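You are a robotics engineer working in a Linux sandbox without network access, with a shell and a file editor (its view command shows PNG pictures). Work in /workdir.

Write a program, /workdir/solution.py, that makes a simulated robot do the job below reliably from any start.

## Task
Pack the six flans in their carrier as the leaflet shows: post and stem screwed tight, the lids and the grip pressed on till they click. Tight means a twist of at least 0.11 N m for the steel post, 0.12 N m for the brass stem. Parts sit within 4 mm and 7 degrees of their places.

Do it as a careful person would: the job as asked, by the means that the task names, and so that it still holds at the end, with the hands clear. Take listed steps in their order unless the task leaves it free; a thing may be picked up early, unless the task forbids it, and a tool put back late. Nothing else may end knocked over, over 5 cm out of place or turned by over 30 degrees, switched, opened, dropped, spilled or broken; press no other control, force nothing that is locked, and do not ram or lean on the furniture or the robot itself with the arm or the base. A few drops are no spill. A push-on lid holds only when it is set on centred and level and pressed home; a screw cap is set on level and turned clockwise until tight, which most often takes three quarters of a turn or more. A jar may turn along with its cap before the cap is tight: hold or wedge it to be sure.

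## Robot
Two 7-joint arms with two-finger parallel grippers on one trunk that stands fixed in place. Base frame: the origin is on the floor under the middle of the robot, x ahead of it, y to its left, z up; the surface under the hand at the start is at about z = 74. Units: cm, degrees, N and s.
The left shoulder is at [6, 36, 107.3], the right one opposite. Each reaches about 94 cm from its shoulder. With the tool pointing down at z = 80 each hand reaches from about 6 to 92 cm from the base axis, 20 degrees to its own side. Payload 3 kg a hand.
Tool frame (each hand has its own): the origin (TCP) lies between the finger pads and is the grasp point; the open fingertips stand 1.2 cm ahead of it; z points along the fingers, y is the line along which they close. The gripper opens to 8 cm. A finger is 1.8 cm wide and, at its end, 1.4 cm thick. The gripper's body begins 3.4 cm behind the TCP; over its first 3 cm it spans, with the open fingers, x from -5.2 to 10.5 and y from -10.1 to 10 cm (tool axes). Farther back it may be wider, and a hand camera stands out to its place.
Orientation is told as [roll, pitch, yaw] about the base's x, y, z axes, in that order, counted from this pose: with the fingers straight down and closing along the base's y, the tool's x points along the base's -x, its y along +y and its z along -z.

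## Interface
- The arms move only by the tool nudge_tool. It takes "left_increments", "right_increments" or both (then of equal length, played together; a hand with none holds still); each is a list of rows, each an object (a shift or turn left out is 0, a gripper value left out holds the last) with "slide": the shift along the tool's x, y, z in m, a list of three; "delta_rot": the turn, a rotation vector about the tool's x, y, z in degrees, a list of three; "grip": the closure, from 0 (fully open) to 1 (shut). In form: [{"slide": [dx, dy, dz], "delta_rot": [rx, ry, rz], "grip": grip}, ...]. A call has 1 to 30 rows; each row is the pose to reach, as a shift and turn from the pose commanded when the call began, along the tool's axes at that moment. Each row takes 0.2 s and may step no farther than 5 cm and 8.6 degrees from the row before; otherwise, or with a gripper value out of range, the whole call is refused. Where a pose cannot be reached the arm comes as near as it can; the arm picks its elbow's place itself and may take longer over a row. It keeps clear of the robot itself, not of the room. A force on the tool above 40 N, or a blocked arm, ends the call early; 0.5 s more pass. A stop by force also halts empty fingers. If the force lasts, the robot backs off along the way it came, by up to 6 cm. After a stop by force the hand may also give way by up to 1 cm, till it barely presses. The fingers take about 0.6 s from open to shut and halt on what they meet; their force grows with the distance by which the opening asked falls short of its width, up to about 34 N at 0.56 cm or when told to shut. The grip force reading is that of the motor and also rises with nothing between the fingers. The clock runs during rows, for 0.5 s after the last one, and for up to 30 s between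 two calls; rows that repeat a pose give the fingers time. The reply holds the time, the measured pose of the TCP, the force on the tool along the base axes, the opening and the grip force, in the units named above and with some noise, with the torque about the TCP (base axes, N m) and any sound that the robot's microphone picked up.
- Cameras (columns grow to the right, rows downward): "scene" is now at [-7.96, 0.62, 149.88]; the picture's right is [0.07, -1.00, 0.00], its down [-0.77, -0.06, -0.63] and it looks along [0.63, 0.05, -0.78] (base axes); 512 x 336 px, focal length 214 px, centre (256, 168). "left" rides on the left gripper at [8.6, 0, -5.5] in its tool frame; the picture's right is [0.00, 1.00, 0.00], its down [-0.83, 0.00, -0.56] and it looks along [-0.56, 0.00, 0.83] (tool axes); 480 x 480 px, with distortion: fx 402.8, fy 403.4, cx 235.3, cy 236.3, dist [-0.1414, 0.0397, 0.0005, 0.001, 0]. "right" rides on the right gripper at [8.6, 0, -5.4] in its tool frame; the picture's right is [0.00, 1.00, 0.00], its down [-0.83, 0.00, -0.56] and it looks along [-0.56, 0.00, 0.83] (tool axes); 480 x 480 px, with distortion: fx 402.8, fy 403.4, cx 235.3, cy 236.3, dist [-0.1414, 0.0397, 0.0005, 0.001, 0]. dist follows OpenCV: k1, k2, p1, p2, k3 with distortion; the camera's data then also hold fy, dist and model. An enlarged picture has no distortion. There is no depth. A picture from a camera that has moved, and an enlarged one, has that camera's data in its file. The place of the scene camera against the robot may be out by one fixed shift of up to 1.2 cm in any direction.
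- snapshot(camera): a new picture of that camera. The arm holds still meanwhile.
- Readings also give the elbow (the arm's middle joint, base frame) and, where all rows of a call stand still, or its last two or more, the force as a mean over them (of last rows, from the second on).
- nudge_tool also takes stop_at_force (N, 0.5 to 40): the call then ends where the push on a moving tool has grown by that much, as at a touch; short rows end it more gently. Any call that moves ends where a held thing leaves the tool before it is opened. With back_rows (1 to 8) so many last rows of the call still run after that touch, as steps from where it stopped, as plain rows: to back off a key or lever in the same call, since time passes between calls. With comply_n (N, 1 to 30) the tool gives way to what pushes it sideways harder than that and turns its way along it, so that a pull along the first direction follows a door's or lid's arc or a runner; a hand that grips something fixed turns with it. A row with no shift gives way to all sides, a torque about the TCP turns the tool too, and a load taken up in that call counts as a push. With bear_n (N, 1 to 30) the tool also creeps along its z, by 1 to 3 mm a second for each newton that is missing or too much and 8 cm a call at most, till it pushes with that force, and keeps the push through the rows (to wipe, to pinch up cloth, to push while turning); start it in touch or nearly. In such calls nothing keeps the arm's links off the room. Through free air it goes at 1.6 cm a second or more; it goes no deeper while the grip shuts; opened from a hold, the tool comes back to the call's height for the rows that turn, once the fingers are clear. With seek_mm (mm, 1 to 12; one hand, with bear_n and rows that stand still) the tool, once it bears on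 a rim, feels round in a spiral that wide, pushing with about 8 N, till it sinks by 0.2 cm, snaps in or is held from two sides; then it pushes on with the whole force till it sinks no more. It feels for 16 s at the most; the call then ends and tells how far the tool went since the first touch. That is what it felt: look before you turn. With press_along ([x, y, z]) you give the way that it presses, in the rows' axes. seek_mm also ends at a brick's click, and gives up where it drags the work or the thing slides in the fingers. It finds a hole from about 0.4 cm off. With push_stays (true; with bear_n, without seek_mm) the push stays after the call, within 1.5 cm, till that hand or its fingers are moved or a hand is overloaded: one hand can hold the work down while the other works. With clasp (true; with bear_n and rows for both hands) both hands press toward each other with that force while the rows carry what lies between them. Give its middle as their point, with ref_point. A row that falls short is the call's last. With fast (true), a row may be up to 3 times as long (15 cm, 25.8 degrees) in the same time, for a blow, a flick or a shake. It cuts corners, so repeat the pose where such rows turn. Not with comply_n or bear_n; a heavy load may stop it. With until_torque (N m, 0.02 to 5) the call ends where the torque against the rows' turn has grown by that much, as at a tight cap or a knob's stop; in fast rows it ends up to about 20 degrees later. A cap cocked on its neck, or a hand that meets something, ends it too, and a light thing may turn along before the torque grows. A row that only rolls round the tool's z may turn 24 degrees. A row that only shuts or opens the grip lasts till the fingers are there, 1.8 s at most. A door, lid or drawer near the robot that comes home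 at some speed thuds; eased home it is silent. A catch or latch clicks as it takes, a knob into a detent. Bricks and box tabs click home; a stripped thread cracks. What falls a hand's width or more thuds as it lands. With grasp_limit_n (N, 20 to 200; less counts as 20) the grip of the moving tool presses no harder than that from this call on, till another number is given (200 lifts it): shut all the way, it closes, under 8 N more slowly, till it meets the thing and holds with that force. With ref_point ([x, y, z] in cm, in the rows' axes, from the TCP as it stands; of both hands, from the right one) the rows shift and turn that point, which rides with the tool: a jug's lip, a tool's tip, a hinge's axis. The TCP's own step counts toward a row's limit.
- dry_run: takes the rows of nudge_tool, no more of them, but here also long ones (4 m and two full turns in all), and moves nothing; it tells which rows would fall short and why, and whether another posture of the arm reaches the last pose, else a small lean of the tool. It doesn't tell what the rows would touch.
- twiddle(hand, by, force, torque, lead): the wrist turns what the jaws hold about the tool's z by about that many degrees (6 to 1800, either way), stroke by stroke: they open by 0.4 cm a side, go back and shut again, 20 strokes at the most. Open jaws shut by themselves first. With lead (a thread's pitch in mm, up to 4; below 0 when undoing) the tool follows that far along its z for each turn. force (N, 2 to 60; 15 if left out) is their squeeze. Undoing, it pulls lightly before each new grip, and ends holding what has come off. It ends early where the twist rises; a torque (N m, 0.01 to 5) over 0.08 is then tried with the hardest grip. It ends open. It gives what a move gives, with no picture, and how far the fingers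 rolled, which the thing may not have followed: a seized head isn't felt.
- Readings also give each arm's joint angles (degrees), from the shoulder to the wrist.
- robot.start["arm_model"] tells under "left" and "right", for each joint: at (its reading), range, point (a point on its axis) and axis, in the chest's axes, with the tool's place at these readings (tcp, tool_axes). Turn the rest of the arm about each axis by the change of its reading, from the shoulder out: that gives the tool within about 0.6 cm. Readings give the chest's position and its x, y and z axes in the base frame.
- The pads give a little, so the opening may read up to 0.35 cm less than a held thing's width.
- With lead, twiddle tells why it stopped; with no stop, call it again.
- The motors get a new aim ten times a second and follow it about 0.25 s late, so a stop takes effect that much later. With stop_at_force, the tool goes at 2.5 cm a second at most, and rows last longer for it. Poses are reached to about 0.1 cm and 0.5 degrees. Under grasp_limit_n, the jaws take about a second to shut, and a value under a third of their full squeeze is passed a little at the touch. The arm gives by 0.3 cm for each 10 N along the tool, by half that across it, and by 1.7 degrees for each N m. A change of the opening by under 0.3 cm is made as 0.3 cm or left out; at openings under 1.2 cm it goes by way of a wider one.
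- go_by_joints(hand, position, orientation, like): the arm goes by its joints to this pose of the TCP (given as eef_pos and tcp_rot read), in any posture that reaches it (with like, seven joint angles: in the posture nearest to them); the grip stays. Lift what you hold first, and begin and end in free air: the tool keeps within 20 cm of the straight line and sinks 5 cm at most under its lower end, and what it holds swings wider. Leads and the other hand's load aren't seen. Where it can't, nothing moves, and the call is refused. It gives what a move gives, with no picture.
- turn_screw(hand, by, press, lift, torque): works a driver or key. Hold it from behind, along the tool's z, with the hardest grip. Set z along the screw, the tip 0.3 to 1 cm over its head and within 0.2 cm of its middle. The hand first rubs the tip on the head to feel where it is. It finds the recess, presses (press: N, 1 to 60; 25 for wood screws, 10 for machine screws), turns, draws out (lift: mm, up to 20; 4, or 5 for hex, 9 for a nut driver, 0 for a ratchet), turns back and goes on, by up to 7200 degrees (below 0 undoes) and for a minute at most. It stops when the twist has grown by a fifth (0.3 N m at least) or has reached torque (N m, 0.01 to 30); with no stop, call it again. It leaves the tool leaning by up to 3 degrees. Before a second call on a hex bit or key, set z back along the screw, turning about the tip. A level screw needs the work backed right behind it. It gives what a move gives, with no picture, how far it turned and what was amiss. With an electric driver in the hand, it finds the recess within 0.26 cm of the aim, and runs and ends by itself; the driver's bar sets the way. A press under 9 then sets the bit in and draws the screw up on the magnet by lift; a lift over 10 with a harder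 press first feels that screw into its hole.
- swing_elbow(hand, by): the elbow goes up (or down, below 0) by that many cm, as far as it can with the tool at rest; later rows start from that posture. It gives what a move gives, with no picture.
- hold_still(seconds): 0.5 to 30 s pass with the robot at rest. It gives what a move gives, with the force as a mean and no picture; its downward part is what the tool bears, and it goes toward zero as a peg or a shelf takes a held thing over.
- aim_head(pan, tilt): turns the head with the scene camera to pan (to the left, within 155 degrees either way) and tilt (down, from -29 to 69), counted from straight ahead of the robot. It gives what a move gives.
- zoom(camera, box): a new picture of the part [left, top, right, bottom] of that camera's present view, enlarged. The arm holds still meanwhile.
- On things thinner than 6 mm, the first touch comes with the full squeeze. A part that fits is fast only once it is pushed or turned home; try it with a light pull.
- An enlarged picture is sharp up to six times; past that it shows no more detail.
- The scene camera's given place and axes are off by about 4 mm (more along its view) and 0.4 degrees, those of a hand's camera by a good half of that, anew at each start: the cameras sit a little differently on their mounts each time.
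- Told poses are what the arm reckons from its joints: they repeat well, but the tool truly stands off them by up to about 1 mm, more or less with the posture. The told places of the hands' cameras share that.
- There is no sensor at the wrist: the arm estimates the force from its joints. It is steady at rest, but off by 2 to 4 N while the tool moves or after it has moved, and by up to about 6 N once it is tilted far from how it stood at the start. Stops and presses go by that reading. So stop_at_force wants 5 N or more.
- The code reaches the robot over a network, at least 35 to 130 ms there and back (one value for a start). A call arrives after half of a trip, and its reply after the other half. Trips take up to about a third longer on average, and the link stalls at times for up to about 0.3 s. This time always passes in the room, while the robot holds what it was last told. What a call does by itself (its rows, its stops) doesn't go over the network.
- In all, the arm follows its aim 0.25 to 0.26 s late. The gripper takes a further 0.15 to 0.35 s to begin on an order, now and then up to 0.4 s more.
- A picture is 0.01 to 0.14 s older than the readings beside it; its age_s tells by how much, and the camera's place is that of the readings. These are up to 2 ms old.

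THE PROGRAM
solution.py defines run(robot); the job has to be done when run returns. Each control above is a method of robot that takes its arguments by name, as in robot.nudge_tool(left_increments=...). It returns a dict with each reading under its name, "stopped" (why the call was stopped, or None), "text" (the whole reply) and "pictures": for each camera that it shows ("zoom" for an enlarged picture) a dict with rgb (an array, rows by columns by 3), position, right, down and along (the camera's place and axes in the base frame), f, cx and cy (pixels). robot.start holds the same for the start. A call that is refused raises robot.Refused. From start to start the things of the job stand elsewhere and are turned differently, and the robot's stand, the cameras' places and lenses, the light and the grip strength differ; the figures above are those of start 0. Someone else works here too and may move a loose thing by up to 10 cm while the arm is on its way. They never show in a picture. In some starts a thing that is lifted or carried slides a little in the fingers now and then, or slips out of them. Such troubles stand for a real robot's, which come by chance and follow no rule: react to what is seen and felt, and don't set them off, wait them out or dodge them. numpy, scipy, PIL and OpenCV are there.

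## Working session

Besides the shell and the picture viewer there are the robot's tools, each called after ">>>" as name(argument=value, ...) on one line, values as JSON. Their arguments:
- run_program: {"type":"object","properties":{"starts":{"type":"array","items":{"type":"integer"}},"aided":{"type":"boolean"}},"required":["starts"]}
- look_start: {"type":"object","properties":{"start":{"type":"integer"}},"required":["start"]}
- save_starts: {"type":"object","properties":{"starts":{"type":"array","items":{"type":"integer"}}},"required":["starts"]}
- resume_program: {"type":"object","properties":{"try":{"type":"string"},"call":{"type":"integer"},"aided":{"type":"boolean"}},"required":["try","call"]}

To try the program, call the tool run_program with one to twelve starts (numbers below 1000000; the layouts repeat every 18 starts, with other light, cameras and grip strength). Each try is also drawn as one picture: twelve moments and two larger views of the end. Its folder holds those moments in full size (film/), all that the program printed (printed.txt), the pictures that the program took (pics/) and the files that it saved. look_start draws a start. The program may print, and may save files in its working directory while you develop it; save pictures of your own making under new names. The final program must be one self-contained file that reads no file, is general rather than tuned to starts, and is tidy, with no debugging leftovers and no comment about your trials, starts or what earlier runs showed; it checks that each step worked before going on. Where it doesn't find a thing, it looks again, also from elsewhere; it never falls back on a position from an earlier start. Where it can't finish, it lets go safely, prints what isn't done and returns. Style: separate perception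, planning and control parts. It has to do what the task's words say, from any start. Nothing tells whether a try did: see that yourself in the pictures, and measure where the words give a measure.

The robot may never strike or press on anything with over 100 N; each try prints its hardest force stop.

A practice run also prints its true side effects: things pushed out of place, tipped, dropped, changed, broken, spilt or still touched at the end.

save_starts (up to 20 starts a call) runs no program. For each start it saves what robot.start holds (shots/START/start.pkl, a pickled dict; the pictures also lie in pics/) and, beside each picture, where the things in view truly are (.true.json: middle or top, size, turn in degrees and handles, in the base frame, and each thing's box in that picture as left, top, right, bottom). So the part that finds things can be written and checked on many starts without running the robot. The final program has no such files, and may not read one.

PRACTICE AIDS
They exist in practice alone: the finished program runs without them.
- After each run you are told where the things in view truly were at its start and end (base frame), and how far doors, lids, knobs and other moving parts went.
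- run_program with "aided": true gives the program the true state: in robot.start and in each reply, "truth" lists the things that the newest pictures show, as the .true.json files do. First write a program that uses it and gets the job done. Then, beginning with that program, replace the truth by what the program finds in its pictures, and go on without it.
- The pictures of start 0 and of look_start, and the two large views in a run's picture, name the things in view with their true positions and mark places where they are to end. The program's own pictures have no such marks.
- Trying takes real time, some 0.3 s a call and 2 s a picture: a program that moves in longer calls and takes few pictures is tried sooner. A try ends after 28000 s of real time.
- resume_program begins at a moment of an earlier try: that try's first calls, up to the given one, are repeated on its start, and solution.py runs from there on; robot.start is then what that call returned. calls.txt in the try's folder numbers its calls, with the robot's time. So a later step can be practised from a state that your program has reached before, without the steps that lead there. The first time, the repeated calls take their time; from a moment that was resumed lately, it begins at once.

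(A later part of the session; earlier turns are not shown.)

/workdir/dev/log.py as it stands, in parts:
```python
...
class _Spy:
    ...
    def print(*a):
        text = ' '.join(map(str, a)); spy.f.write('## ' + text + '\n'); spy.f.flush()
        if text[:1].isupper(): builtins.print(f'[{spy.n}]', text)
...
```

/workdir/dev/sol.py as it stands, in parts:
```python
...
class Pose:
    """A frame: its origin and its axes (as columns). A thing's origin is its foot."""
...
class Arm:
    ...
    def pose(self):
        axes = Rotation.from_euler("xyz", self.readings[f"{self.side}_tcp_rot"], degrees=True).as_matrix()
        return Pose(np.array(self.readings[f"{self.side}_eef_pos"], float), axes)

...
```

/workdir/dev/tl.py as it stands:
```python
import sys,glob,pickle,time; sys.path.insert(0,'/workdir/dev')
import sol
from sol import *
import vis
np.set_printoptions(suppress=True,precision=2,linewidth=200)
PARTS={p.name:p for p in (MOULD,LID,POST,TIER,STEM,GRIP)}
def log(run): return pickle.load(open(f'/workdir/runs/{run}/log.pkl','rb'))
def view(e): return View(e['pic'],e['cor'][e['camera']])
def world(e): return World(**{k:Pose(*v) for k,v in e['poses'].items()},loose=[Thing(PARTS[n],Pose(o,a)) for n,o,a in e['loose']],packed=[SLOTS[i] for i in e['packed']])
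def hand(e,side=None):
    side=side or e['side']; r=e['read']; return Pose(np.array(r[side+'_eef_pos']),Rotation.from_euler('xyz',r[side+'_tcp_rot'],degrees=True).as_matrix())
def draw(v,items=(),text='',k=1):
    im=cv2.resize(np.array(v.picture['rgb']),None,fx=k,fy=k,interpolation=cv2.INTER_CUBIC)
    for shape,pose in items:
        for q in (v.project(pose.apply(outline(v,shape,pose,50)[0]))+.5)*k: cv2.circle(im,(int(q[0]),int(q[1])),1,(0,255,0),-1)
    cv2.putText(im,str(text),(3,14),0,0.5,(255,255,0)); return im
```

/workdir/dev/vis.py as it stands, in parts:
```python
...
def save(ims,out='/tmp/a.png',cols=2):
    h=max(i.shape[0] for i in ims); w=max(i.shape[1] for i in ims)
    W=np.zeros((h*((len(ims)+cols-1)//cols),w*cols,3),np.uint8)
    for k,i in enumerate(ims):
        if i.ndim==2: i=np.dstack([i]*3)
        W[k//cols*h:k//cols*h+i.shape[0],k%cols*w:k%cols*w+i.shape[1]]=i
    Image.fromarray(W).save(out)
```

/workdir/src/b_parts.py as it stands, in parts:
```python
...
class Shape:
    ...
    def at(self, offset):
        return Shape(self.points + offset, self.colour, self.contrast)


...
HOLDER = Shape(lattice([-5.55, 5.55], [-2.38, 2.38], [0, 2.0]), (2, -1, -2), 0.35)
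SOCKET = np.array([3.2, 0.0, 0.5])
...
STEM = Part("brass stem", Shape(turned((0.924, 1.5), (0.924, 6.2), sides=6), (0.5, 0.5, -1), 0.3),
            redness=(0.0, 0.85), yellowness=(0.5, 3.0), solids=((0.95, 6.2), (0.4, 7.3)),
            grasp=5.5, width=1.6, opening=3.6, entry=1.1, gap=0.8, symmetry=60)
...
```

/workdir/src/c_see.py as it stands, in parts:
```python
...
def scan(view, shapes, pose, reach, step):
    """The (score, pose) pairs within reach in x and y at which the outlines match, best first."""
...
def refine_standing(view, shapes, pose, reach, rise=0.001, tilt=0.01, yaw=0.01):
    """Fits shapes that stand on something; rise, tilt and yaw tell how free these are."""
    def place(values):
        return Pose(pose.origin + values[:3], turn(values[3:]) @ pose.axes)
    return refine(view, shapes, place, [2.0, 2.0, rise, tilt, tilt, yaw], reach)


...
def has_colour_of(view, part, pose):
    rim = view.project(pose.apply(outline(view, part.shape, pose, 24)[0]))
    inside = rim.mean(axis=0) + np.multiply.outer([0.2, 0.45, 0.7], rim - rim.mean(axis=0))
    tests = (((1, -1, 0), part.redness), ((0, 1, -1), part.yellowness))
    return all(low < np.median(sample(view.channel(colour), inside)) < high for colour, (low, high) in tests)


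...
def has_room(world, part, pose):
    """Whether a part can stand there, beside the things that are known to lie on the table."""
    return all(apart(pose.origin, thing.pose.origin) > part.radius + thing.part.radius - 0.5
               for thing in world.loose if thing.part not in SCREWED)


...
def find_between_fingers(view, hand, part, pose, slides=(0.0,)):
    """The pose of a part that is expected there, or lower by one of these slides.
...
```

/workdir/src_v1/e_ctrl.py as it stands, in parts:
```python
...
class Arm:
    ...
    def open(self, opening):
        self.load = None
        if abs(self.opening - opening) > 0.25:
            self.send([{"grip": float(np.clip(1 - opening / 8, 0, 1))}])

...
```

```bash
cd /workdir && cat > dev/tr.sh <<'E'
#!/bin/sh
# run from to
awk -v a=$2 -v b=$3 '$1!="##"{n=$1} n>=a && n<=b' /workdir/runs/$1/trace.txt | sed -e "s/snapshot {'camera': //" -e 's/; the commanded pose[^A-Z|]*//' -e 's/the force on the tool changed by as much as was asked/FORCE/' -e "s/'stop_at_force': /saf/" -e "s/'grasp_limit_n': /lim/" -e 's/ (left hand)//;s/ (right hand)//' -e 's/, /,/g' -e 's/  */ /g' -e 's/ SLID.*//' | cut -c1-${4:-210}
E
chmod +x dev/tr.sh; dev/tr.sh 014_start23 42 47; echo; dev/tr.sh 014_start23 337 346; echo; dev/tr.sh 014_start28 219 225; echo; dev/tr.sh 014_start36 42 51; echo; dev/tr.sh 014_start39 194 198
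```

```text
42 t64.8 n {lim20.0} R 1g p[60.1,-9.56,77.7] r[-0.1,-7.8,70.2] F[1.6,-2.1,2.2] w5.63 HELD mould [-0.13 0.02 -1.39] tilt0
43 t66.0 n R 3 p[60.07,-9.49,80.19] r[0.1,-8.2,69.7] F[2.4,1.6,-2.3] w5.63 HELD mould [-0.23 0.06 -1.37] tilt0
44 t66.0 'right'}
45 t67.4 n R 3 p[60.03,-9.59,87.01] r[0.1,-8.2,69.6] F[0.8,1.4,-0.3] w5.63 HELD mould [-0.22 0.02 -1.39] tilt0
46 t69.3 n R 7 p[68.9,4.78,87.02] r[-0.2,-7.6,50.3] F[3.2,-2.4,-1.2] w4.14 | stopped in row 7: the held thing left the tool
## Setback: the flan mould slipped out of the fingers.
47 t70.5 n R 1g p[68.86,4.75,87.02] r[-0.2,-7.6,50.3] F[2.6,-2.6,-0.2] w5.34

337 t574.7 n R 7 p[67.55,-37.91,103.0] r[-0.1,-4.0,39.8] F[0.7,-1.7,1.1] w7.96
338 t577.1 n R 5 p[67.58,-37.74,84.65] r[0.0,-3.8,40.3] F[1.3,-0.7,0.5] w7.96
339 t577.1 'right'}
340 t578.2 n R 2 p[67.67,-37.44,80.59] r[0.2,-4.3,39.8] F[1.7,-0.9,1.7] w7.96
341 t578.2 'right'}
342 t580.1 n {saf6.0} R 6 p[67.93,-37.31,77.72] r[-0.2,-4.0,39.9] F[3.8,-1.0,1.5] w7.96
343 t582.0 n {lim20.0} R 1g p[67.95,-37.3,77.71] r[-0.2,-4.0,39.9] F[4.1,-0.9,2.0] w5.59 HELD mould [-0.14 0.04 -1.4 ] tilt0
344 t583.5 n R 3 p[67.96,-37.29,80.14] r[0.1,-3.7,40.3] F[2.2,-1.9,2.7] w5.08 | stopped in row 3: the held thing left the tool
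## Setback: the right arm was stopped: stopped in row 3: the held thing left the tool
345 t584.8 n {saf5.0} R 10 p[67.93,-37.32,79.91] r[0.1,-3.7,40.4] F[2.1,-2.7,1.0] w2.09 | stopped in row 3: FORCE
## Setback: the flan mould slipped out of the fingers.
346 t586.0 n R 1g p[67.93,-37.31,79.91] r[0.1,-3.7,40.4] F[2.3,-3.0,1.9] w3.29

219 t396.3 n {saf6.0} L 4 p[69.57,22.85,76.9] r[0.2,-0.1,-64.6] F[-0.8,1.2,1.5] w4.0
220 t397.6 n {lim200.0} L 1g p[69.57,22.86,76.9] r[0.2,-0.1,-64.6] F[-0.4,1.3,1.4] w2.18 HELD tier [-0.03 0.04 -1.7 ] tilt0
221 t398.8 n L 3 p[69.5,22.79,79.32] r[0.2,-0.1,-64.5] F[0.8,2.7,-2.1] w2.18 HELD tier [-0.01 -0. -1.72] tilt0
222 t398.8 'left'}
223 t400.5 n L 4 p[69.55,22.75,90.64] r[-0.3,0.1,-64.7] F[1.1,1.5,-1.6] w2.18 HELD tier [-0.06 -0.01 -1.74] tilt0
224 t403.0 n L 10 p[45.44,9.64,90.61] r[0.2,-0.4,-12.9] F[1.9,2.2,0.3] w0.0 | stopped in row 10: the held thing left the tool
## Setback: the upper tier slipped out of the fingers.
225 t404.3 n L 1g p[45.45,9.6,90.63] r[0.2,-0.3,-13.0] F[-0.3,1.4,0.5] w3.0

42 t60.6 n {saf6.0} R 7 p[53.52,-10.5,77.68] r[-0.2,0.0,79.9] F[0.7,-1.1,-0.6] w8.0
43 t62.5 n {lim20.0} R 1g p[53.52,-10.5,77.67] r[-0.2,0.0,79.9] F[0.7,-1.3,-0.7] w5.54 HELD mould [ 0.01 -0.07 -1.37] tilt0
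44 t63.7 n R 3 p[53.48,-10.52,80.13] r[0.4,0.0,80.4] F[0.9,-0.1,-3.5] w5.54 HELD mould [ 0.02 -0.03 -1.43] tilt1
45 t63.7 'right'}
46 t64.9 n R 3 p[53.41,-10.5,87.0] r[-0.1,0.0,80.4] F[-0.4,-2.0,-2.2] w5.54 HELD mould [ 0.02 -0.09 -1.4 ] tilt0
47 t66.7 n R 6 p[52.58,4.18,86.97] r[-0.4,-0.6,41.5] F[0.4,-1.8,-4.3] w5.54 HELD mould [ 0.01 0.01 -1.37] tilt1
48 t66.7 'right'}
49 t68.3 n R 2 p[57.62,6.41,86.86] r[0.3,-0.2,41.7] F[0.9,-1.7,-1.1] w5.04 | stopped in row 2: the held thing left the toolMOVED filled flan mould by>=9.8 to [57.4,0.6,77.8] yaw57.0 tilt83
## Setback: the right arm was stopped: stopped in row 2: the held thing left the tool
50 t69.3 n R 2 p[57.63,6.38,89.04] r[0.1,-0.1,41.6] F[1.0,-1.8,-0.9] w2.08
## Setback: the flan mould slipped out of the fingers.
51 t70.3 n R 1g p[57.6,6.43,89.04] r[0.1,-0.1,41.6] F[-0.6,-1.8,-0.7] w3.28

194 t257.5 n {saf6.0} R 11 p[76.96,-20.31,81.56] r[0.3,-0.2,29.1] F[-1.3,-1.7,-0.4] w3.59
195 t258.7 n {lim200.0} R 1g p[76.93,-20.3,81.49] r[0.3,-0.2,29.1] F[-1.3,-1.9,-0.5] w1.63 HELD post [ 0.05 -0.04 -1.79] tilt1
196 t259.9 n R 3 p[77.03,-20.42,84.0] r[0.0,-0.1,29.1] F[-0.4,-1.2,-3.1] w0.78 HELD post [-0.02 0.03 -4.1 ] tilt0
## Setback: the steel post slipped out of the fingers.
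197 t261.1 n R 1g p[77.04,-20.42,84.01] r[-0.1,-0.1,29.2] F[-2.0,-1.2,-1.9] w2.96
198 t262.6 n R 4 p[77.05,-20.36,91.0] r[-0.1,-0.1,29.2] F[-0.7,-1.4,-1.4] w2.96
```

```bash
cd /workdir && dev/tr.sh 014_start33 242 252; echo; dev/tr.sh 014_start33 360 372; echo; dev/tr.sh 014_start38 310 324
```

```text
242 t399.8 n {saf6.0} L 4 p[70.36,33.24,76.88] r[0.3,0.0,-65.1] F[-0.1,-1.2,0.1] w4.03
243 t400.9 n {lim200.0} L 1g p[70.38,33.21,76.85] r[0.2,-0.1,-65.1] F[0.4,-1.1,0.2] w2.21 HELD tier [ 0.01 0.01 -1.65] tilt0
244 t402.2 n L 3 p[70.24,33.15,79.3] r[-0.2,0.2,-64.6] F[0.8,-1.9,-2.4] w2.21 HELD tier [ 0.08 0.04 -1.7 ] tilt0
245 t402.2 'left'}
246 t403.7 n L 4 p[70.2,33.24,90.6] r[0.0,0.0,-64.6] F[2.1,-1.0,-2.6] w2.21 HELD tier [ 0.04 -0.02 -1.6 ] tilt0
247 t406.1 n L 9 p[61.25,10.6,90.51] r[0.2,0.1,-70.4] F[0.9,-1.1,-2.2] w2.18 HELD tier [ 0.02 0.04 -1.91] tilt0
248 t406.9 n L 1 p[61.15,10.6,89.63] r[0.0,-0.4,-70.4] F[0.5,-1.6,-1.5] w2.18 HELD tier [ 0. 0.05 -2.03] tilt0
249 t406.9 'left'}
250 t409.9 n {saf5.0} L 19 p[61.17,10.68,87.36] r[0.0,-0.4,-70.4] F[0.8,-0.9,-2.8] w2.18 | stopped in row 11: FORCEHELD tier [ 0.07 0. -1.96] tilt0
## upper tier gap 1.86
251 t417.0 n {'bear_n': 9,'seek_mm': 4} L 6 p[61.36,10.71,85.56] r[-0.9,-0.1,-70.5] F[-5.1,-0.7,0.2] w2.18 | the left tool went since the first touch: [0.15,0.07,0.02] | stopped in row 6: it sank and bears agai
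## Seek upper tier 0.06
252 t418.7 n L 1g p[61.41,10.67,85.58] r[-0.9,-0.1,-70.5] F[0.4,-2.0,-0.6] w3.6

360 t554.1 n {lim200.0} L 1g p[87.66,42.9,76.28] r[0.0,-7.9,-0.1] F[0.7,-1.5,0.1] w1.49 HELD lid [-0.01 0. -1.09] tilt0
361 t555.3 n L 3 p[87.73,42.83,78.87] r[0.0,-8.4,-0.1] F[-0.1,-2.1,-0.2] w1.49 HELD lid [-0. -0.03 -1.18] tilt0
362 t555.3 'left'}
363 t557.2 n L 6 p[87.74,42.81,95.36] r[0.1,-8.3,-0.1] F[0.6,-0.8,-1.5] w1.49 HELD lid [-0.01 -0.01 -1.17] tilt0
364 t560.9 n L 14 p[61.15,10.68,95.46] r[-0.1,-8.2,-1.0] F[0.1,-0.9,-1.3] w1.45 HELD lid [-0.07 0.03 -1.57] tilt0
365 t560.9 'left'}
366 t562.2 n L 2 p[58.34,15.66,95.5] r[-0.1,-8.3,-1.0] F[0.3,-1.4,-0.3] w1.45 HELD lid [-0.07 0.05 -1.61] tilt0
367 t563.2 n L 2 p[58.36,15.71,90.98] r[-0.1,-8.1,-1.6] F[0.2,-0.9,-0.8] w1.45 HELD lid [-0.08 -0. -1.58] tilt0
368 t563.2 'left'}
369 t564.1 n L 1 p[58.35,15.61,90.72] r[0.3,-8.6,-1.2] F[-0.1,-0.6,0.5] w1.45 HELD lid [-0.09 -0.02 -1.62] tilt1
370 t566.1 n {saf5.0} L 8 p[58.35,15.74,89.64] r[0.1,-8.6,-1.2] F[0.1,-1.3,1.6] w1.45 | stopped in row 7: FORCEHELD lid [-0.08 -0.04 -1.55] tilt0
## lid gap 0.13
371 t568.0 n {'bear_n': 12,'comply_n': 2,'press_along': [0.15,-0.0,0.99]} L 6 p[58.33,15.74,89.41] r[-0.3,-8.6,-1.0] F[-1.5,0.5,10.4] w1.45 HELD lid [-0.07 -0.03 -1.62] tilt1
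372 t569.8 n {'bear_n': 17,'comply_n': 2,'press_along': [0.15,0.01,0.99]} L 6 p[58.26,15.99,89.16] r[-0.4,-8.8,-1.0] F[-1.3,0.7,16.1] w1.49 | heard: snap HELD lid [-0.1 0.02 -1.56] tilt4

310 t484.3 n {saf6.0} R 6 p[84.57,-20.62,78.92] r[0.1,-18.9,89.8] F[0.2,-0.6,0.1] w7.95
311 t486.0 n {lim20.0} R 1g p[84.58,-20.62,78.9] r[0.1,-18.9,90.2] F[0.0,0.3,-0.4] w5.54 HELD mould [-0.92 -0.02 -2.43] tilt0
312 t487.2 n R 3 p[84.7,-20.55,81.34] r[0.1,-19.0,89.7] F[-0.2,0.0,-0.3] w5.54 HELD mould [-0.91 -0. -2.48] tilt0
313 t487.2 'right'}
314 t489.2 n R 6 p[84.68,-20.59,96.47] r[0.0,-19.0,89.7] F[-1.0,0.8,-1.0] w5.54 HELD mould [-0.85 -0.02 -2.43] tilt0
315 t491.9 n R 11 p[58.72,-1.45,96.41] r[-0.2,-19.2,90.2] F[1.9,-0.6,0.2] w5.54 HELD mould [-0.91 0.03 -2.45] tilt0
316 t492.7 n R 1 p[58.73,-1.43,95.38] r[0.4,-19.3,90.6] F[-0.5,0.0,0.4] w5.54 HELD mould [-0.95 0.01 -2.51] tilt0
317 t492.7 'right'}
318 t494.0 n R 2 p[56.75,-6.31,95.42] r[-0.4,-19.4,89.4] F[1.3,0.3,-1.3] w5.54 HELD mould [-0.95 -0.03 -2.44] tilt1
319 t494.9 n R 2 p[56.82,-6.51,89.84] r[0.0,-19.3,89.7] F[-1.0,-0.9,-0.4] w5.54 HELD mould [-0.96 0.02 -2.46] tilt0
320 t494.9 'right'}
321 t495.7 n R 1 p[56.81,-6.27,89.65] r[0.0,-17.8,89.2] F[-0.6,-0.4,-1.2] w5.54 HELD mould [-0.93 0.01 -2.48] tilt1
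322 t498.2 n {saf5.0} R 11 p[56.8,-6.29,87.86] r[0.1,-17.8,89.7] F[0.0,-2.0,-0.1] w5.54 | stopped in row 10: FORCEHELD mould [-0.98 -0.01 -2.37] tilt4
## flan mould gap 0.13
323 t499.2 n R 1g p[56.78,-6.18,87.85] r[0.1,-17.8,89.7] F[0.0,-1.7,0.5] w6.93
324 t500.1 n R 2 p[56.81,-6.21,90.02] r[0.1,-17.8,89.7] F[1.1,0.6,1.1] w6.93
```

```bash
cd /workdir && dev/tr.sh 014_start39 316 323; cat > dev/t7.py <<'E'
exec(open('dev/tl.py').read())
ims=[]
for run,n in (('014_start38',320),('014_start39',319),('014_start35',195)):
  for e in log(run):
    if abs(e['n']-n)<=1:
        v=view(e); H=hand(e); w=world(e)
        if e['load']:
            p=PARTS[e['load'][0]]; pose=H@Pose(*e['load'][1:]); f=find_between_fingers(v,H,p,pose,np.arange(-0.4,2.4,0.05))
            ims.append(draw(v,[(p.shape,f or pose)])); print(f and (f.origin-pose.origin, f.tilt),pose.tilt)
        else:
            ims.append(draw(v,[(HOLDER,w.holder),(STEM.shape.at(SOCKET),w.holder)]))
            for sc,pose in scan(v,[STEM.shape],w.holder@Pose(SOCKET),4.0,0.2)[:3]: print(sc,pose.origin,has_colour_of(v,STEM,pose),refine_standing(v,[STEM.shape],pose,0.25).support,has_room(w,STEM,pose))
vis.save(ims,cols=3)
E
python dev/t7.py; grep -h 'proud' runs/014*/trace.txt | awk '{printf "%s%s ", substr($3,1,1),$NF}'; echo;  grep -h 'mould gap' runs/014*/trace.txt | awk '{printf "%s ", $NF}'; echo; grep -h ' shows' runs/014*/trace.txt | tr -d '[]' | awk '$3<0.55||$4>0.3{printf "%s/%s ", $3,$4}'
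```

```text
316 t526.3 'right'}
317 t527.9 n R 3 p[51.21,-10.04,95.27] r[-0.1,-22.0,36.1] F[-1.7,-0.4,-0.5] w5.62 HELD mould [-0.5 0.04 -1.28] tilt3
318 t529.1 n R 3 p[51.24,-10.17,89.31] r[-0.2,-22.1,36.1] F[-1.9,-1.7,-0.3] w5.62 HELD mould [-0.58 0. -1.29] tilt3
319 t529.1 'right'}
320 t530.1 n R 1 p[51.15,-10.16,88.89] r[0.6,-21.9,35.8] F[-2.4,-1.3,0.3] w5.62 HELD mould [-0.58 -0.02 -1.27] tilt3
321 t532.3 n {saf5.0} R 10 p[51.17,-10.16,87.47] r[-0.2,-22.0,36.1] F[-0.2,0.9,-2.0] w5.62 | stopped in row 8: FORCEHELD mould [-0.59 0.01 -1.24] tilt3
## flan mould gap 0.34
322 t533.5 n R 1g p[51.17,-10.15,87.47] r[-0.2,-22.0,36.1] F[-0.9,0.6,-1.2] w6.96 MOVED filled flan mould by>=0.8 to [51.5,-9.8,85.1] yaw-29.0 tilt0
323 t534.6 n R 2 p[51.15,-10.19,90.17] r[-0.2,-22.0,36.1] F[-0.7,0.1,-0.8] w6.96
(array([-0.  ,  0.01,  0.15]), 1.4396044973711453) 0.10332901352325533
(array([0.08, 0.09, 0.03]), 0.1989778517243347) 0.21306456822158581
0.18492784 [70.8 62.7 74.5] False [0.13] True
0.17778614 [73.  62.7 74.5] False [0.12] True
0.17567621 [72.4 62.7 74.5] False [0.12] True
p-0.01 s0.0 p0.06 p0.01 s0.01 p-0.06 p0.05 s0.02 p0.06 s0.1 p0.05 s0.03 p0.06 p-0.04 s-0.04 p0.02 s0.05 p0.04 s0.03 p0.04 s0.03 
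0.06 0.08 0.07 -0.02 -0.23 -0.5 0.06 0.06 0.09 -0.03 -0.23 -0.0 -0.03 0.04 -0.05 -0.23 -0.36 0.21 0.18 -0.0 0.06 0.04 0.07 -0.07 -0.32 -0.35 0.1 0.13 0.05 -0.05 -0.3 -0.37 0.11 0.03 0.05 -0.01 -0.18 -0.34 0.03 0.06 0.06 -0.11 -0.37 0.05 0.12 0.07 -0.17 -0.29 -0.41 0.09 -0.02 0.06 -0.02 -0.03 0.13 -0.02 0.09 -0.18 -0.15 -0.14 0.34 0.07 0.06 0.06 -0.04 -0.26 -0.32 
0.54/0.15 0.62/0.37 0.4/0.24 1./0.32 0.66/0.34 
```

View /tmp/a.png

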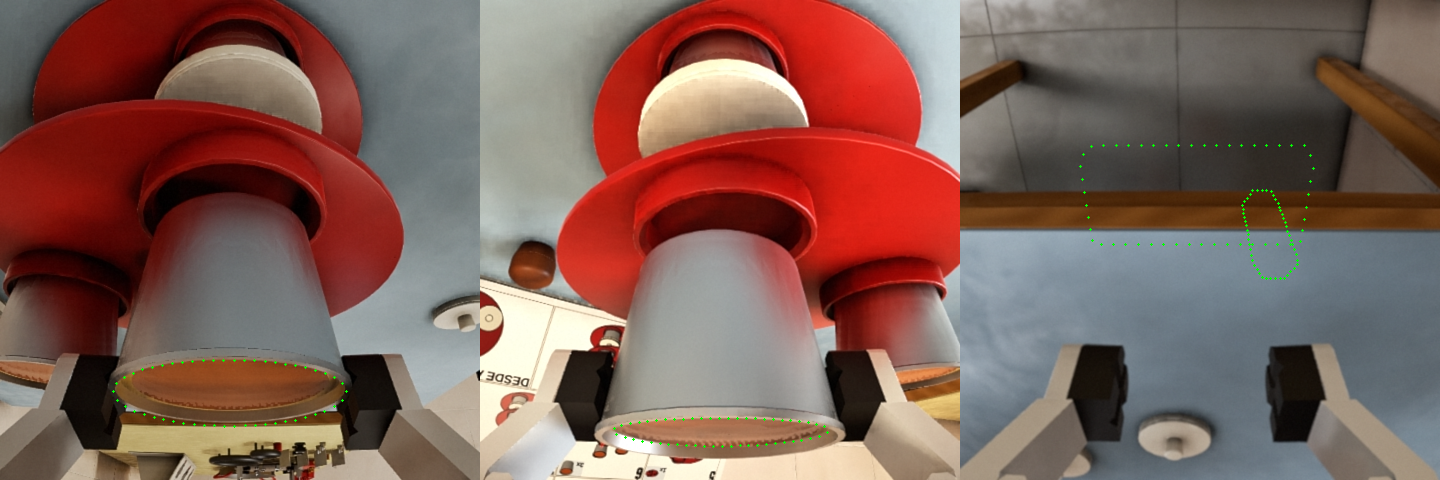

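```bash
cd /workdir && ls && wc -l src/*.py && cat build.sh && cat src/a_head.py src/b_parts.py
```

```text
build.sh
dev
pics
runs
shots
solution.py
src
src_v1
start0
  102 src/a_head.py
  211 src/b_parts.py
  346 src/c_see.py
  250 src/d_plan.py
  177 src/e_ctrl.py
  374 src/f_job.py
 1460 total
#!/bin/sh
cd /workdir; cat src/a_head.py src/b_parts.py src/c_see.py src/d_plan.py src/e_ctrl.py src/f_job.py > dev/sol.py
if [ "$1" = final ]; then grep -v '#DBG' dev/sol.py > solution.py; else cat dev/sol.py dev/log.py $1 > solution.py; fi
python -c "import ast;ast.parse(open('solution.py').read())"
"""Packs six flans into their two-tier carrier.

The order is the leaflet's: three moulds, three lids, steel post, upper tier,
three moulds, three lids, brass stem, wooden grip.

The file has five parts: geometry, perception (finding things in pictures),
planning (where the hands go), control (moving and feeling) and the job itself.
Lengths are in cm, angles in degrees, forces in N and twists in N m.
"""
import re
from dataclasses import dataclass, field, replace
from functools import cached_property

import cv2
import numpy as np
from scipy import ndimage
from scipy.optimize import least_squares
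from scipy.spatial.transform import Rotation

# ---------------------------------------------------------------------------
# Geometry
# ---------------------------------------------------------------------------

TABLE = 74.0
UP = np.array([0.0, 0.0, 1.0])


def turn(vector):
    """The rotation matrix of a rotation vector."""
    return Rotation.from_rotvec(vector, degrees=True).as_matrix()


def heading(angle):
    """The level unit vector at this angle (or these angles) from the x axis."""
    angle = np.radians(angle)
    return np.stack([np.cos(angle), np.sin(angle), np.zeros_like(angle)], axis=-1)


def bearing(vector):
    """The angle of a vector from the x axis, seen from above."""
    return float(np.degrees(np.arctan2(vector[1], vector[0])))


def wrap(angle, period=360.0):
    """The equivalent angle nearest to zero."""
    return (angle + period / 2) % period - period / 2


def apart(a, b):
    """The level distance between two points."""
    return float(np.hypot(a[0] - b[0], a[1] - b[1]))


@dataclass
class Pose:
    """A frame: its origin and its axes (as columns). A thing's origin is its foot."""
    origin: np.ndarray
    axes: np.ndarray = field(default_factory=lambda: np.eye(3))

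    @staticmethod
    def upright(place, z, yaw=0.0):
        return Pose(np.array([place[0], place[1], z], float), turn(yaw * UP))

    def __matmul__(self, other):
        return Pose(self.apply(other.origin), self.axes @ other.axes)

    def apply(self, points):
        return np.asarray(points, float) @ self.axes.T + self.origin

    def inverse(self):
        return Pose(-self.axes.T @ self.origin, self.axes.T)

    def shifted(self, shift):
        return Pose(self.origin + shift, self.axes)

    def at_height(self, z):
        return self.shifted((z - self.z) * UP)

    @property
    def z(self):
        return float(self.origin[2])

    @property
    def yaw(self):
        return wrap(bearing(self.axes[:, 1]) - 90)

    @property
    def tilt(self):
        return float(np.degrees(np.arccos(min(1.0, abs(self.axes[2, 2])))))


def turned(*profile, sides=72):
    """Points on a solid of revolution (or a prism), from (radius, height) pairs."""
    around = heading(np.arange(sides) * 360 / sides)
    return np.vstack([radius * around + height * UP for radius, height in profile])


def lattice(xs, ys, zs):
    """All points with these coordinates."""
    return np.stack(np.meshgrid(xs, ys, zs), axis=-1).reshape(-1, 3).astype(float)


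# ---------------------------------------------------------------------------
# The parts of the carrier
# ---------------------------------------------------------------------------

@dataclass(eq=False)
class Shape:
    """A convex shape, and the mix of log colours that is higher inside it than around it."""
    points: np.ndarray
    colour: tuple
    contrast: float

    def at(self, offset):
        return Shape(self.points + offset, self.colour, self.contrast)


@dataclass(eq=False)
class Part:
    """A kind of part. Heights count from its foot."""
    name: str
    shape: Shape
    redness: tuple      # range of log(red / green) inside the shape
    yellowness: tuple   # range of log(green / blue)
    solids: tuple       # (radius, height) of the cylinders that enclose it
    grasp: float        # height at which the pads take it
    width: float        # its width there
    opening: float      # opening of the fingers on their way round it
    entry: float        # how far above its place it begins to meet its seat
    gap: float          # how far above its place it may rest before it is pressed or screwed home
    symmetry: int = 10  # step between the turns that are as good as each other
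    squeeze: float = 200.0

    @property
    def radius(self):
        return self.solids[0][0]

    @property
    def height(self):
        return max(height for _, height in self.solids)


@dataclass(eq=False)
class Slot:
    """The place of a part's foot, in the frame of the base or of the tier on its post."""
    part: Part
    offset: np.ndarray
    on_tier: bool = False


LEAFLET_SLOPE = np.array([np.sin(np.radians(30)), 0.0, np.cos(np.radians(30))])
LEAFLET_WIDTH, LEAFLET_HEIGHT = 42.0, 30.0
LEAFLET = Shape(np.array([up * LEAFLET_SLOPE + [0, side * LEAFLET_WIDTH / 2, 0]
                          for up in (0, LEAFLET_HEIGHT) for side in (-1, 1)]), (1.5, 0, -0.5), 0.2)
HOLDER = Shape(lattice([-5.55, 5.55], [-2.38, 2.38], [0, 2.0]), (2, -1, -2), 0.35)
SOCKET = np.array([3.2, 0.0, 0.5])
DISC = Shape(turned((8.88, 0.0), (8.88, 0.4)), (1, -1, 0), 0.4)
HUB_HOLE = Shape(turned((0.45, 2.4)), (-1, 0, 0), 0.2)
RING = (Shape(turned((2.46, 1.37)), (-1, 0, 0), 0.2), Shape(turned((2.86, 1.37)), (1, 0, 0), 0.2))
RING_PLACES = 5.67 * heading(np.array([0.0, 120.0, 240.0]))
HUB_FLATS = 22.5 + 45 * np.arange(8)
FEET = 0.8

MOULD = Part("flan mould", Shape(turned((2.66, 4.62)), (1, 0, -1), 0.3),
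             redness=(0.3, 1.25), yellowness=(0.5, 3.0), solids=((2.85, 4.6),),
             grasp=3.6, width=5.6, opening=8.0, entry=1.2, gap=0.5, squeeze=20.0)
LID = Part("lid", Shape(turned((3.22, 0.0), (3.22, 0.87)), (0.7, 0.9, -0.6), 0.17),
           redness=(-0.2, 0.35), yellowness=(-0.2, 0.5), solids=((3.2, 0.87), (0.8, 2.3)),
           grasp=2.22, width=1.5, opening=4.0, entry=0.6, gap=0.42)
POST = Part("steel post", Shape(turned((0.924, 0.0), (0.924, 6.8), sides=6), (0, 1, 0), 0.2),
            redness=(-1.0, 1.0), yellowness=(-1.0, 1.0), solids=((0.95, 6.8), (0.4, 10.3)),
            grasp=7.0, width=1.6, opening=3.6, entry=1.2, gap=0.85, symmetry=60)
TIER = Part("upper tier", DISC,
            redness=(0.8, 4.0), yellowness=(-0.5, 0.7), solids=((8.9, 1.55), (1.2, 2.4)),
            grasp=2.85, width=2.3, opening=4.0, entry=3.5, gap=0.4, symmetry=120)
STEM = Part("brass stem", Shape(turned((0.924, 1.5), (0.924, 6.2), sides=6), (0.5, 0.5, -1), 0.3),
            redness=(0.0, 0.85), yellowness=(0.5, 3.0), solids=((0.95, 6.2), (0.4, 7.3)),
            grasp=5.5, width=1.6, opening=3.6, entry=1.1, gap=0.8, symmetry=60)
GRIP = Part("wooden grip",
            Shape(turned((1.3, 0.0), (1.62, 0.8), (1.78, 2.1), (1.6, 2.7), (0.9, 3.2)), (1, -1, 0), 0.25),
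            redness=(0.3, 1.15), yellowness=(0.2, 1.1), solids=((1.8, 3.2),),
            grasp=2.1, width=3.55, opening=5.6, entry=1.1, gap=0.7)

PARTS = (TIER, MOULD, LID, GRIP, STEM, POST)
SCREWED = (POST, STEM)
PRESSED = (LID, GRIP)

TIER_SLOT = Slot(TIER, 8.4 * UP)
SLOTS = ([Slot(MOULD, ring + 1.2 * UP) for ring in RING_PLACES]
         + [Slot(LID, ring + 5.2 * UP) for ring in RING_PLACES]
         + [Slot(POST, 1.6 * UP), TIER_SLOT]
         + [Slot(MOULD, ring + 0.4 * UP, on_tier=True) for ring in RING_PLACES]
         + [Slot(LID, ring + 4.4 * UP, on_tier=True) for ring in RING_PLACES]
         + [Slot(STEM, 2.4 * UP, on_tier=True), Slot(GRIP, 8.6 * UP, on_tier=True)])
LAST_LID_SLOT = SLOTS[-3]


@dataclass(eq=False)
class Thing:
    """A part that stands on the table or in the holder."""
    part: Part
    pose: Pose


@dataclass
class World:
    """What is known of the table."""
    leaflet: Pose = None
    holder: Pose = None
    base: Pose = None
    tier: Pose = None   # set once the tier is on the post
    loose: list = field(default_factory=list)
    packed: list = field(default_factory=list)
    tight: list = field(default_factory=list)

    @property
    def deck(self):
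        """The level of the carrier that is being filled."""
        return self.tier or self.base

    @property
    def skew(self):
        """How far the tier's rings are turned from those of the base."""
        return wrap(self.tier.yaw - self.base.yaw, 120)

    def things(self, part):
        return [thing for thing in self.loose if thing.part is part]

    def missing(self, part):
        """How many such parts are neither packed nor found."""
        return sum(slot.part is part and slot not in self.packed for slot in SLOTS) - len(self.things(part))

    def forget(self, thing):
        """Drops a thing that wasn't found. The post and the stem are only ever found together."""
        self.loose = [other for other in self.loose
                      if other is not thing and not (thing.part in SCREWED and other.part in SCREWED)]

    def pack(self, slot):
        self.packed.append(slot)
        if slot is TIER_SLOT:
            self.tier = self.home(slot)

    def set_deck(self, deck):
        if self.tier:
            self.tier, self.base = deck, Pose.upright(deck.origin, TABLE, self.base.yaw)
        else:
            self.base = deck

    def set_holder(self, holder):
        """Notes the holder, with the post and the stem in its sockets unless they are packed."""
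        self.holder = holder
        for part, socket in ((STEM, SOCKET), (POST, SOCKET * [-1, 1, 1])):
            if self.missing(part):
                self.loose.append(Thing(part, holder))
            for thing in self.things(part):
                thing.pose = holder @ Pose(socket)

    def home(self, slot):
        deck = self.tier if slot.on_tier else self.base
        place = deck.apply(slot.offset)
        return Pose.upright(place, place[2], deck.yaw)

    def carrier_solids(self):
        """Upright cylinders (x, y, radius, top) that enclose the carrier as it stands."""
        x, y, z = self.base.origin
        solids = [(x, y, 8.9, z + 2.4), (x, y, 0.4, z + 2.8)]
        for slot in self.packed:
            x, y, z = self.home(slot).origin
            solids += [(x, y, radius, z + height) for radius, height in slot.part.solids]
        return solids

    def obstacles(self, without=None):
        solids = self.carrier_solids()
        for thing in self.loose:
            x, y, z = thing.pose.origin
            solids += [(x, y, radius, z + height) for radius, height in thing.part.solids
                       if thing is not without]
        if self.holder:
            solids += [(x, y, 3.2, z) for x, y, z in self.holder.apply(lattice([-3.2, 0, 3.2], [0], [2.0]))]
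        return Obstacles(np.array(solids), self.leaflet)

    def in_plain_sight(self, camera, point, margin=0.0):
        """Whether neither the leaflet nor the carrier stands between the two."""
        ray = point + np.linspace(0, 1, 150)[:, None] * (camera - point)
        solids = self.carrier_solids() if self.base else np.zeros((0, 4))
        return Obstacles(np.array(solids), self.leaflet).clearance(ray) > margin


@dataclass
class Obstacles:
    """The table, the leaflet with its stand, and upright cylinders."""
    cylinders: np.ndarray
    leaflet: Pose

    def gaps(self, points):
        """The gap to each obstacle. Heights are better known than places, so they count more."""
        x, y, radius, top = self.cylinders.T
        beside = np.hypot(points[:, :1] - x, points[:, 1:2] - y) - radius
        to_cylinders = np.maximum(beside, 2.5 * (points[:, 2:] - top)).min(axis=0)
        local = self.leaflet.inverse().apply(points)
        to_leaflet = np.max([local @ np.cross(LEAFLET_SLOPE, [0, 1, 0]),
                             np.abs(local[:, 1]) - LEAFLET_WIDTH / 2,
                             local[:, 2] - LEAFLET_HEIGHT * LEAFLET_SLOPE[2]], axis=0).min()
        return np.append(to_cylinders, [to_leaflet - 0.5, 2.5 * (points[:, 2].min() - TABLE)])

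    def clearance(self, points):
        return float(self.gaps(points).min())


class Mishap(Exception):
    """A step went otherwise than planned."""
```

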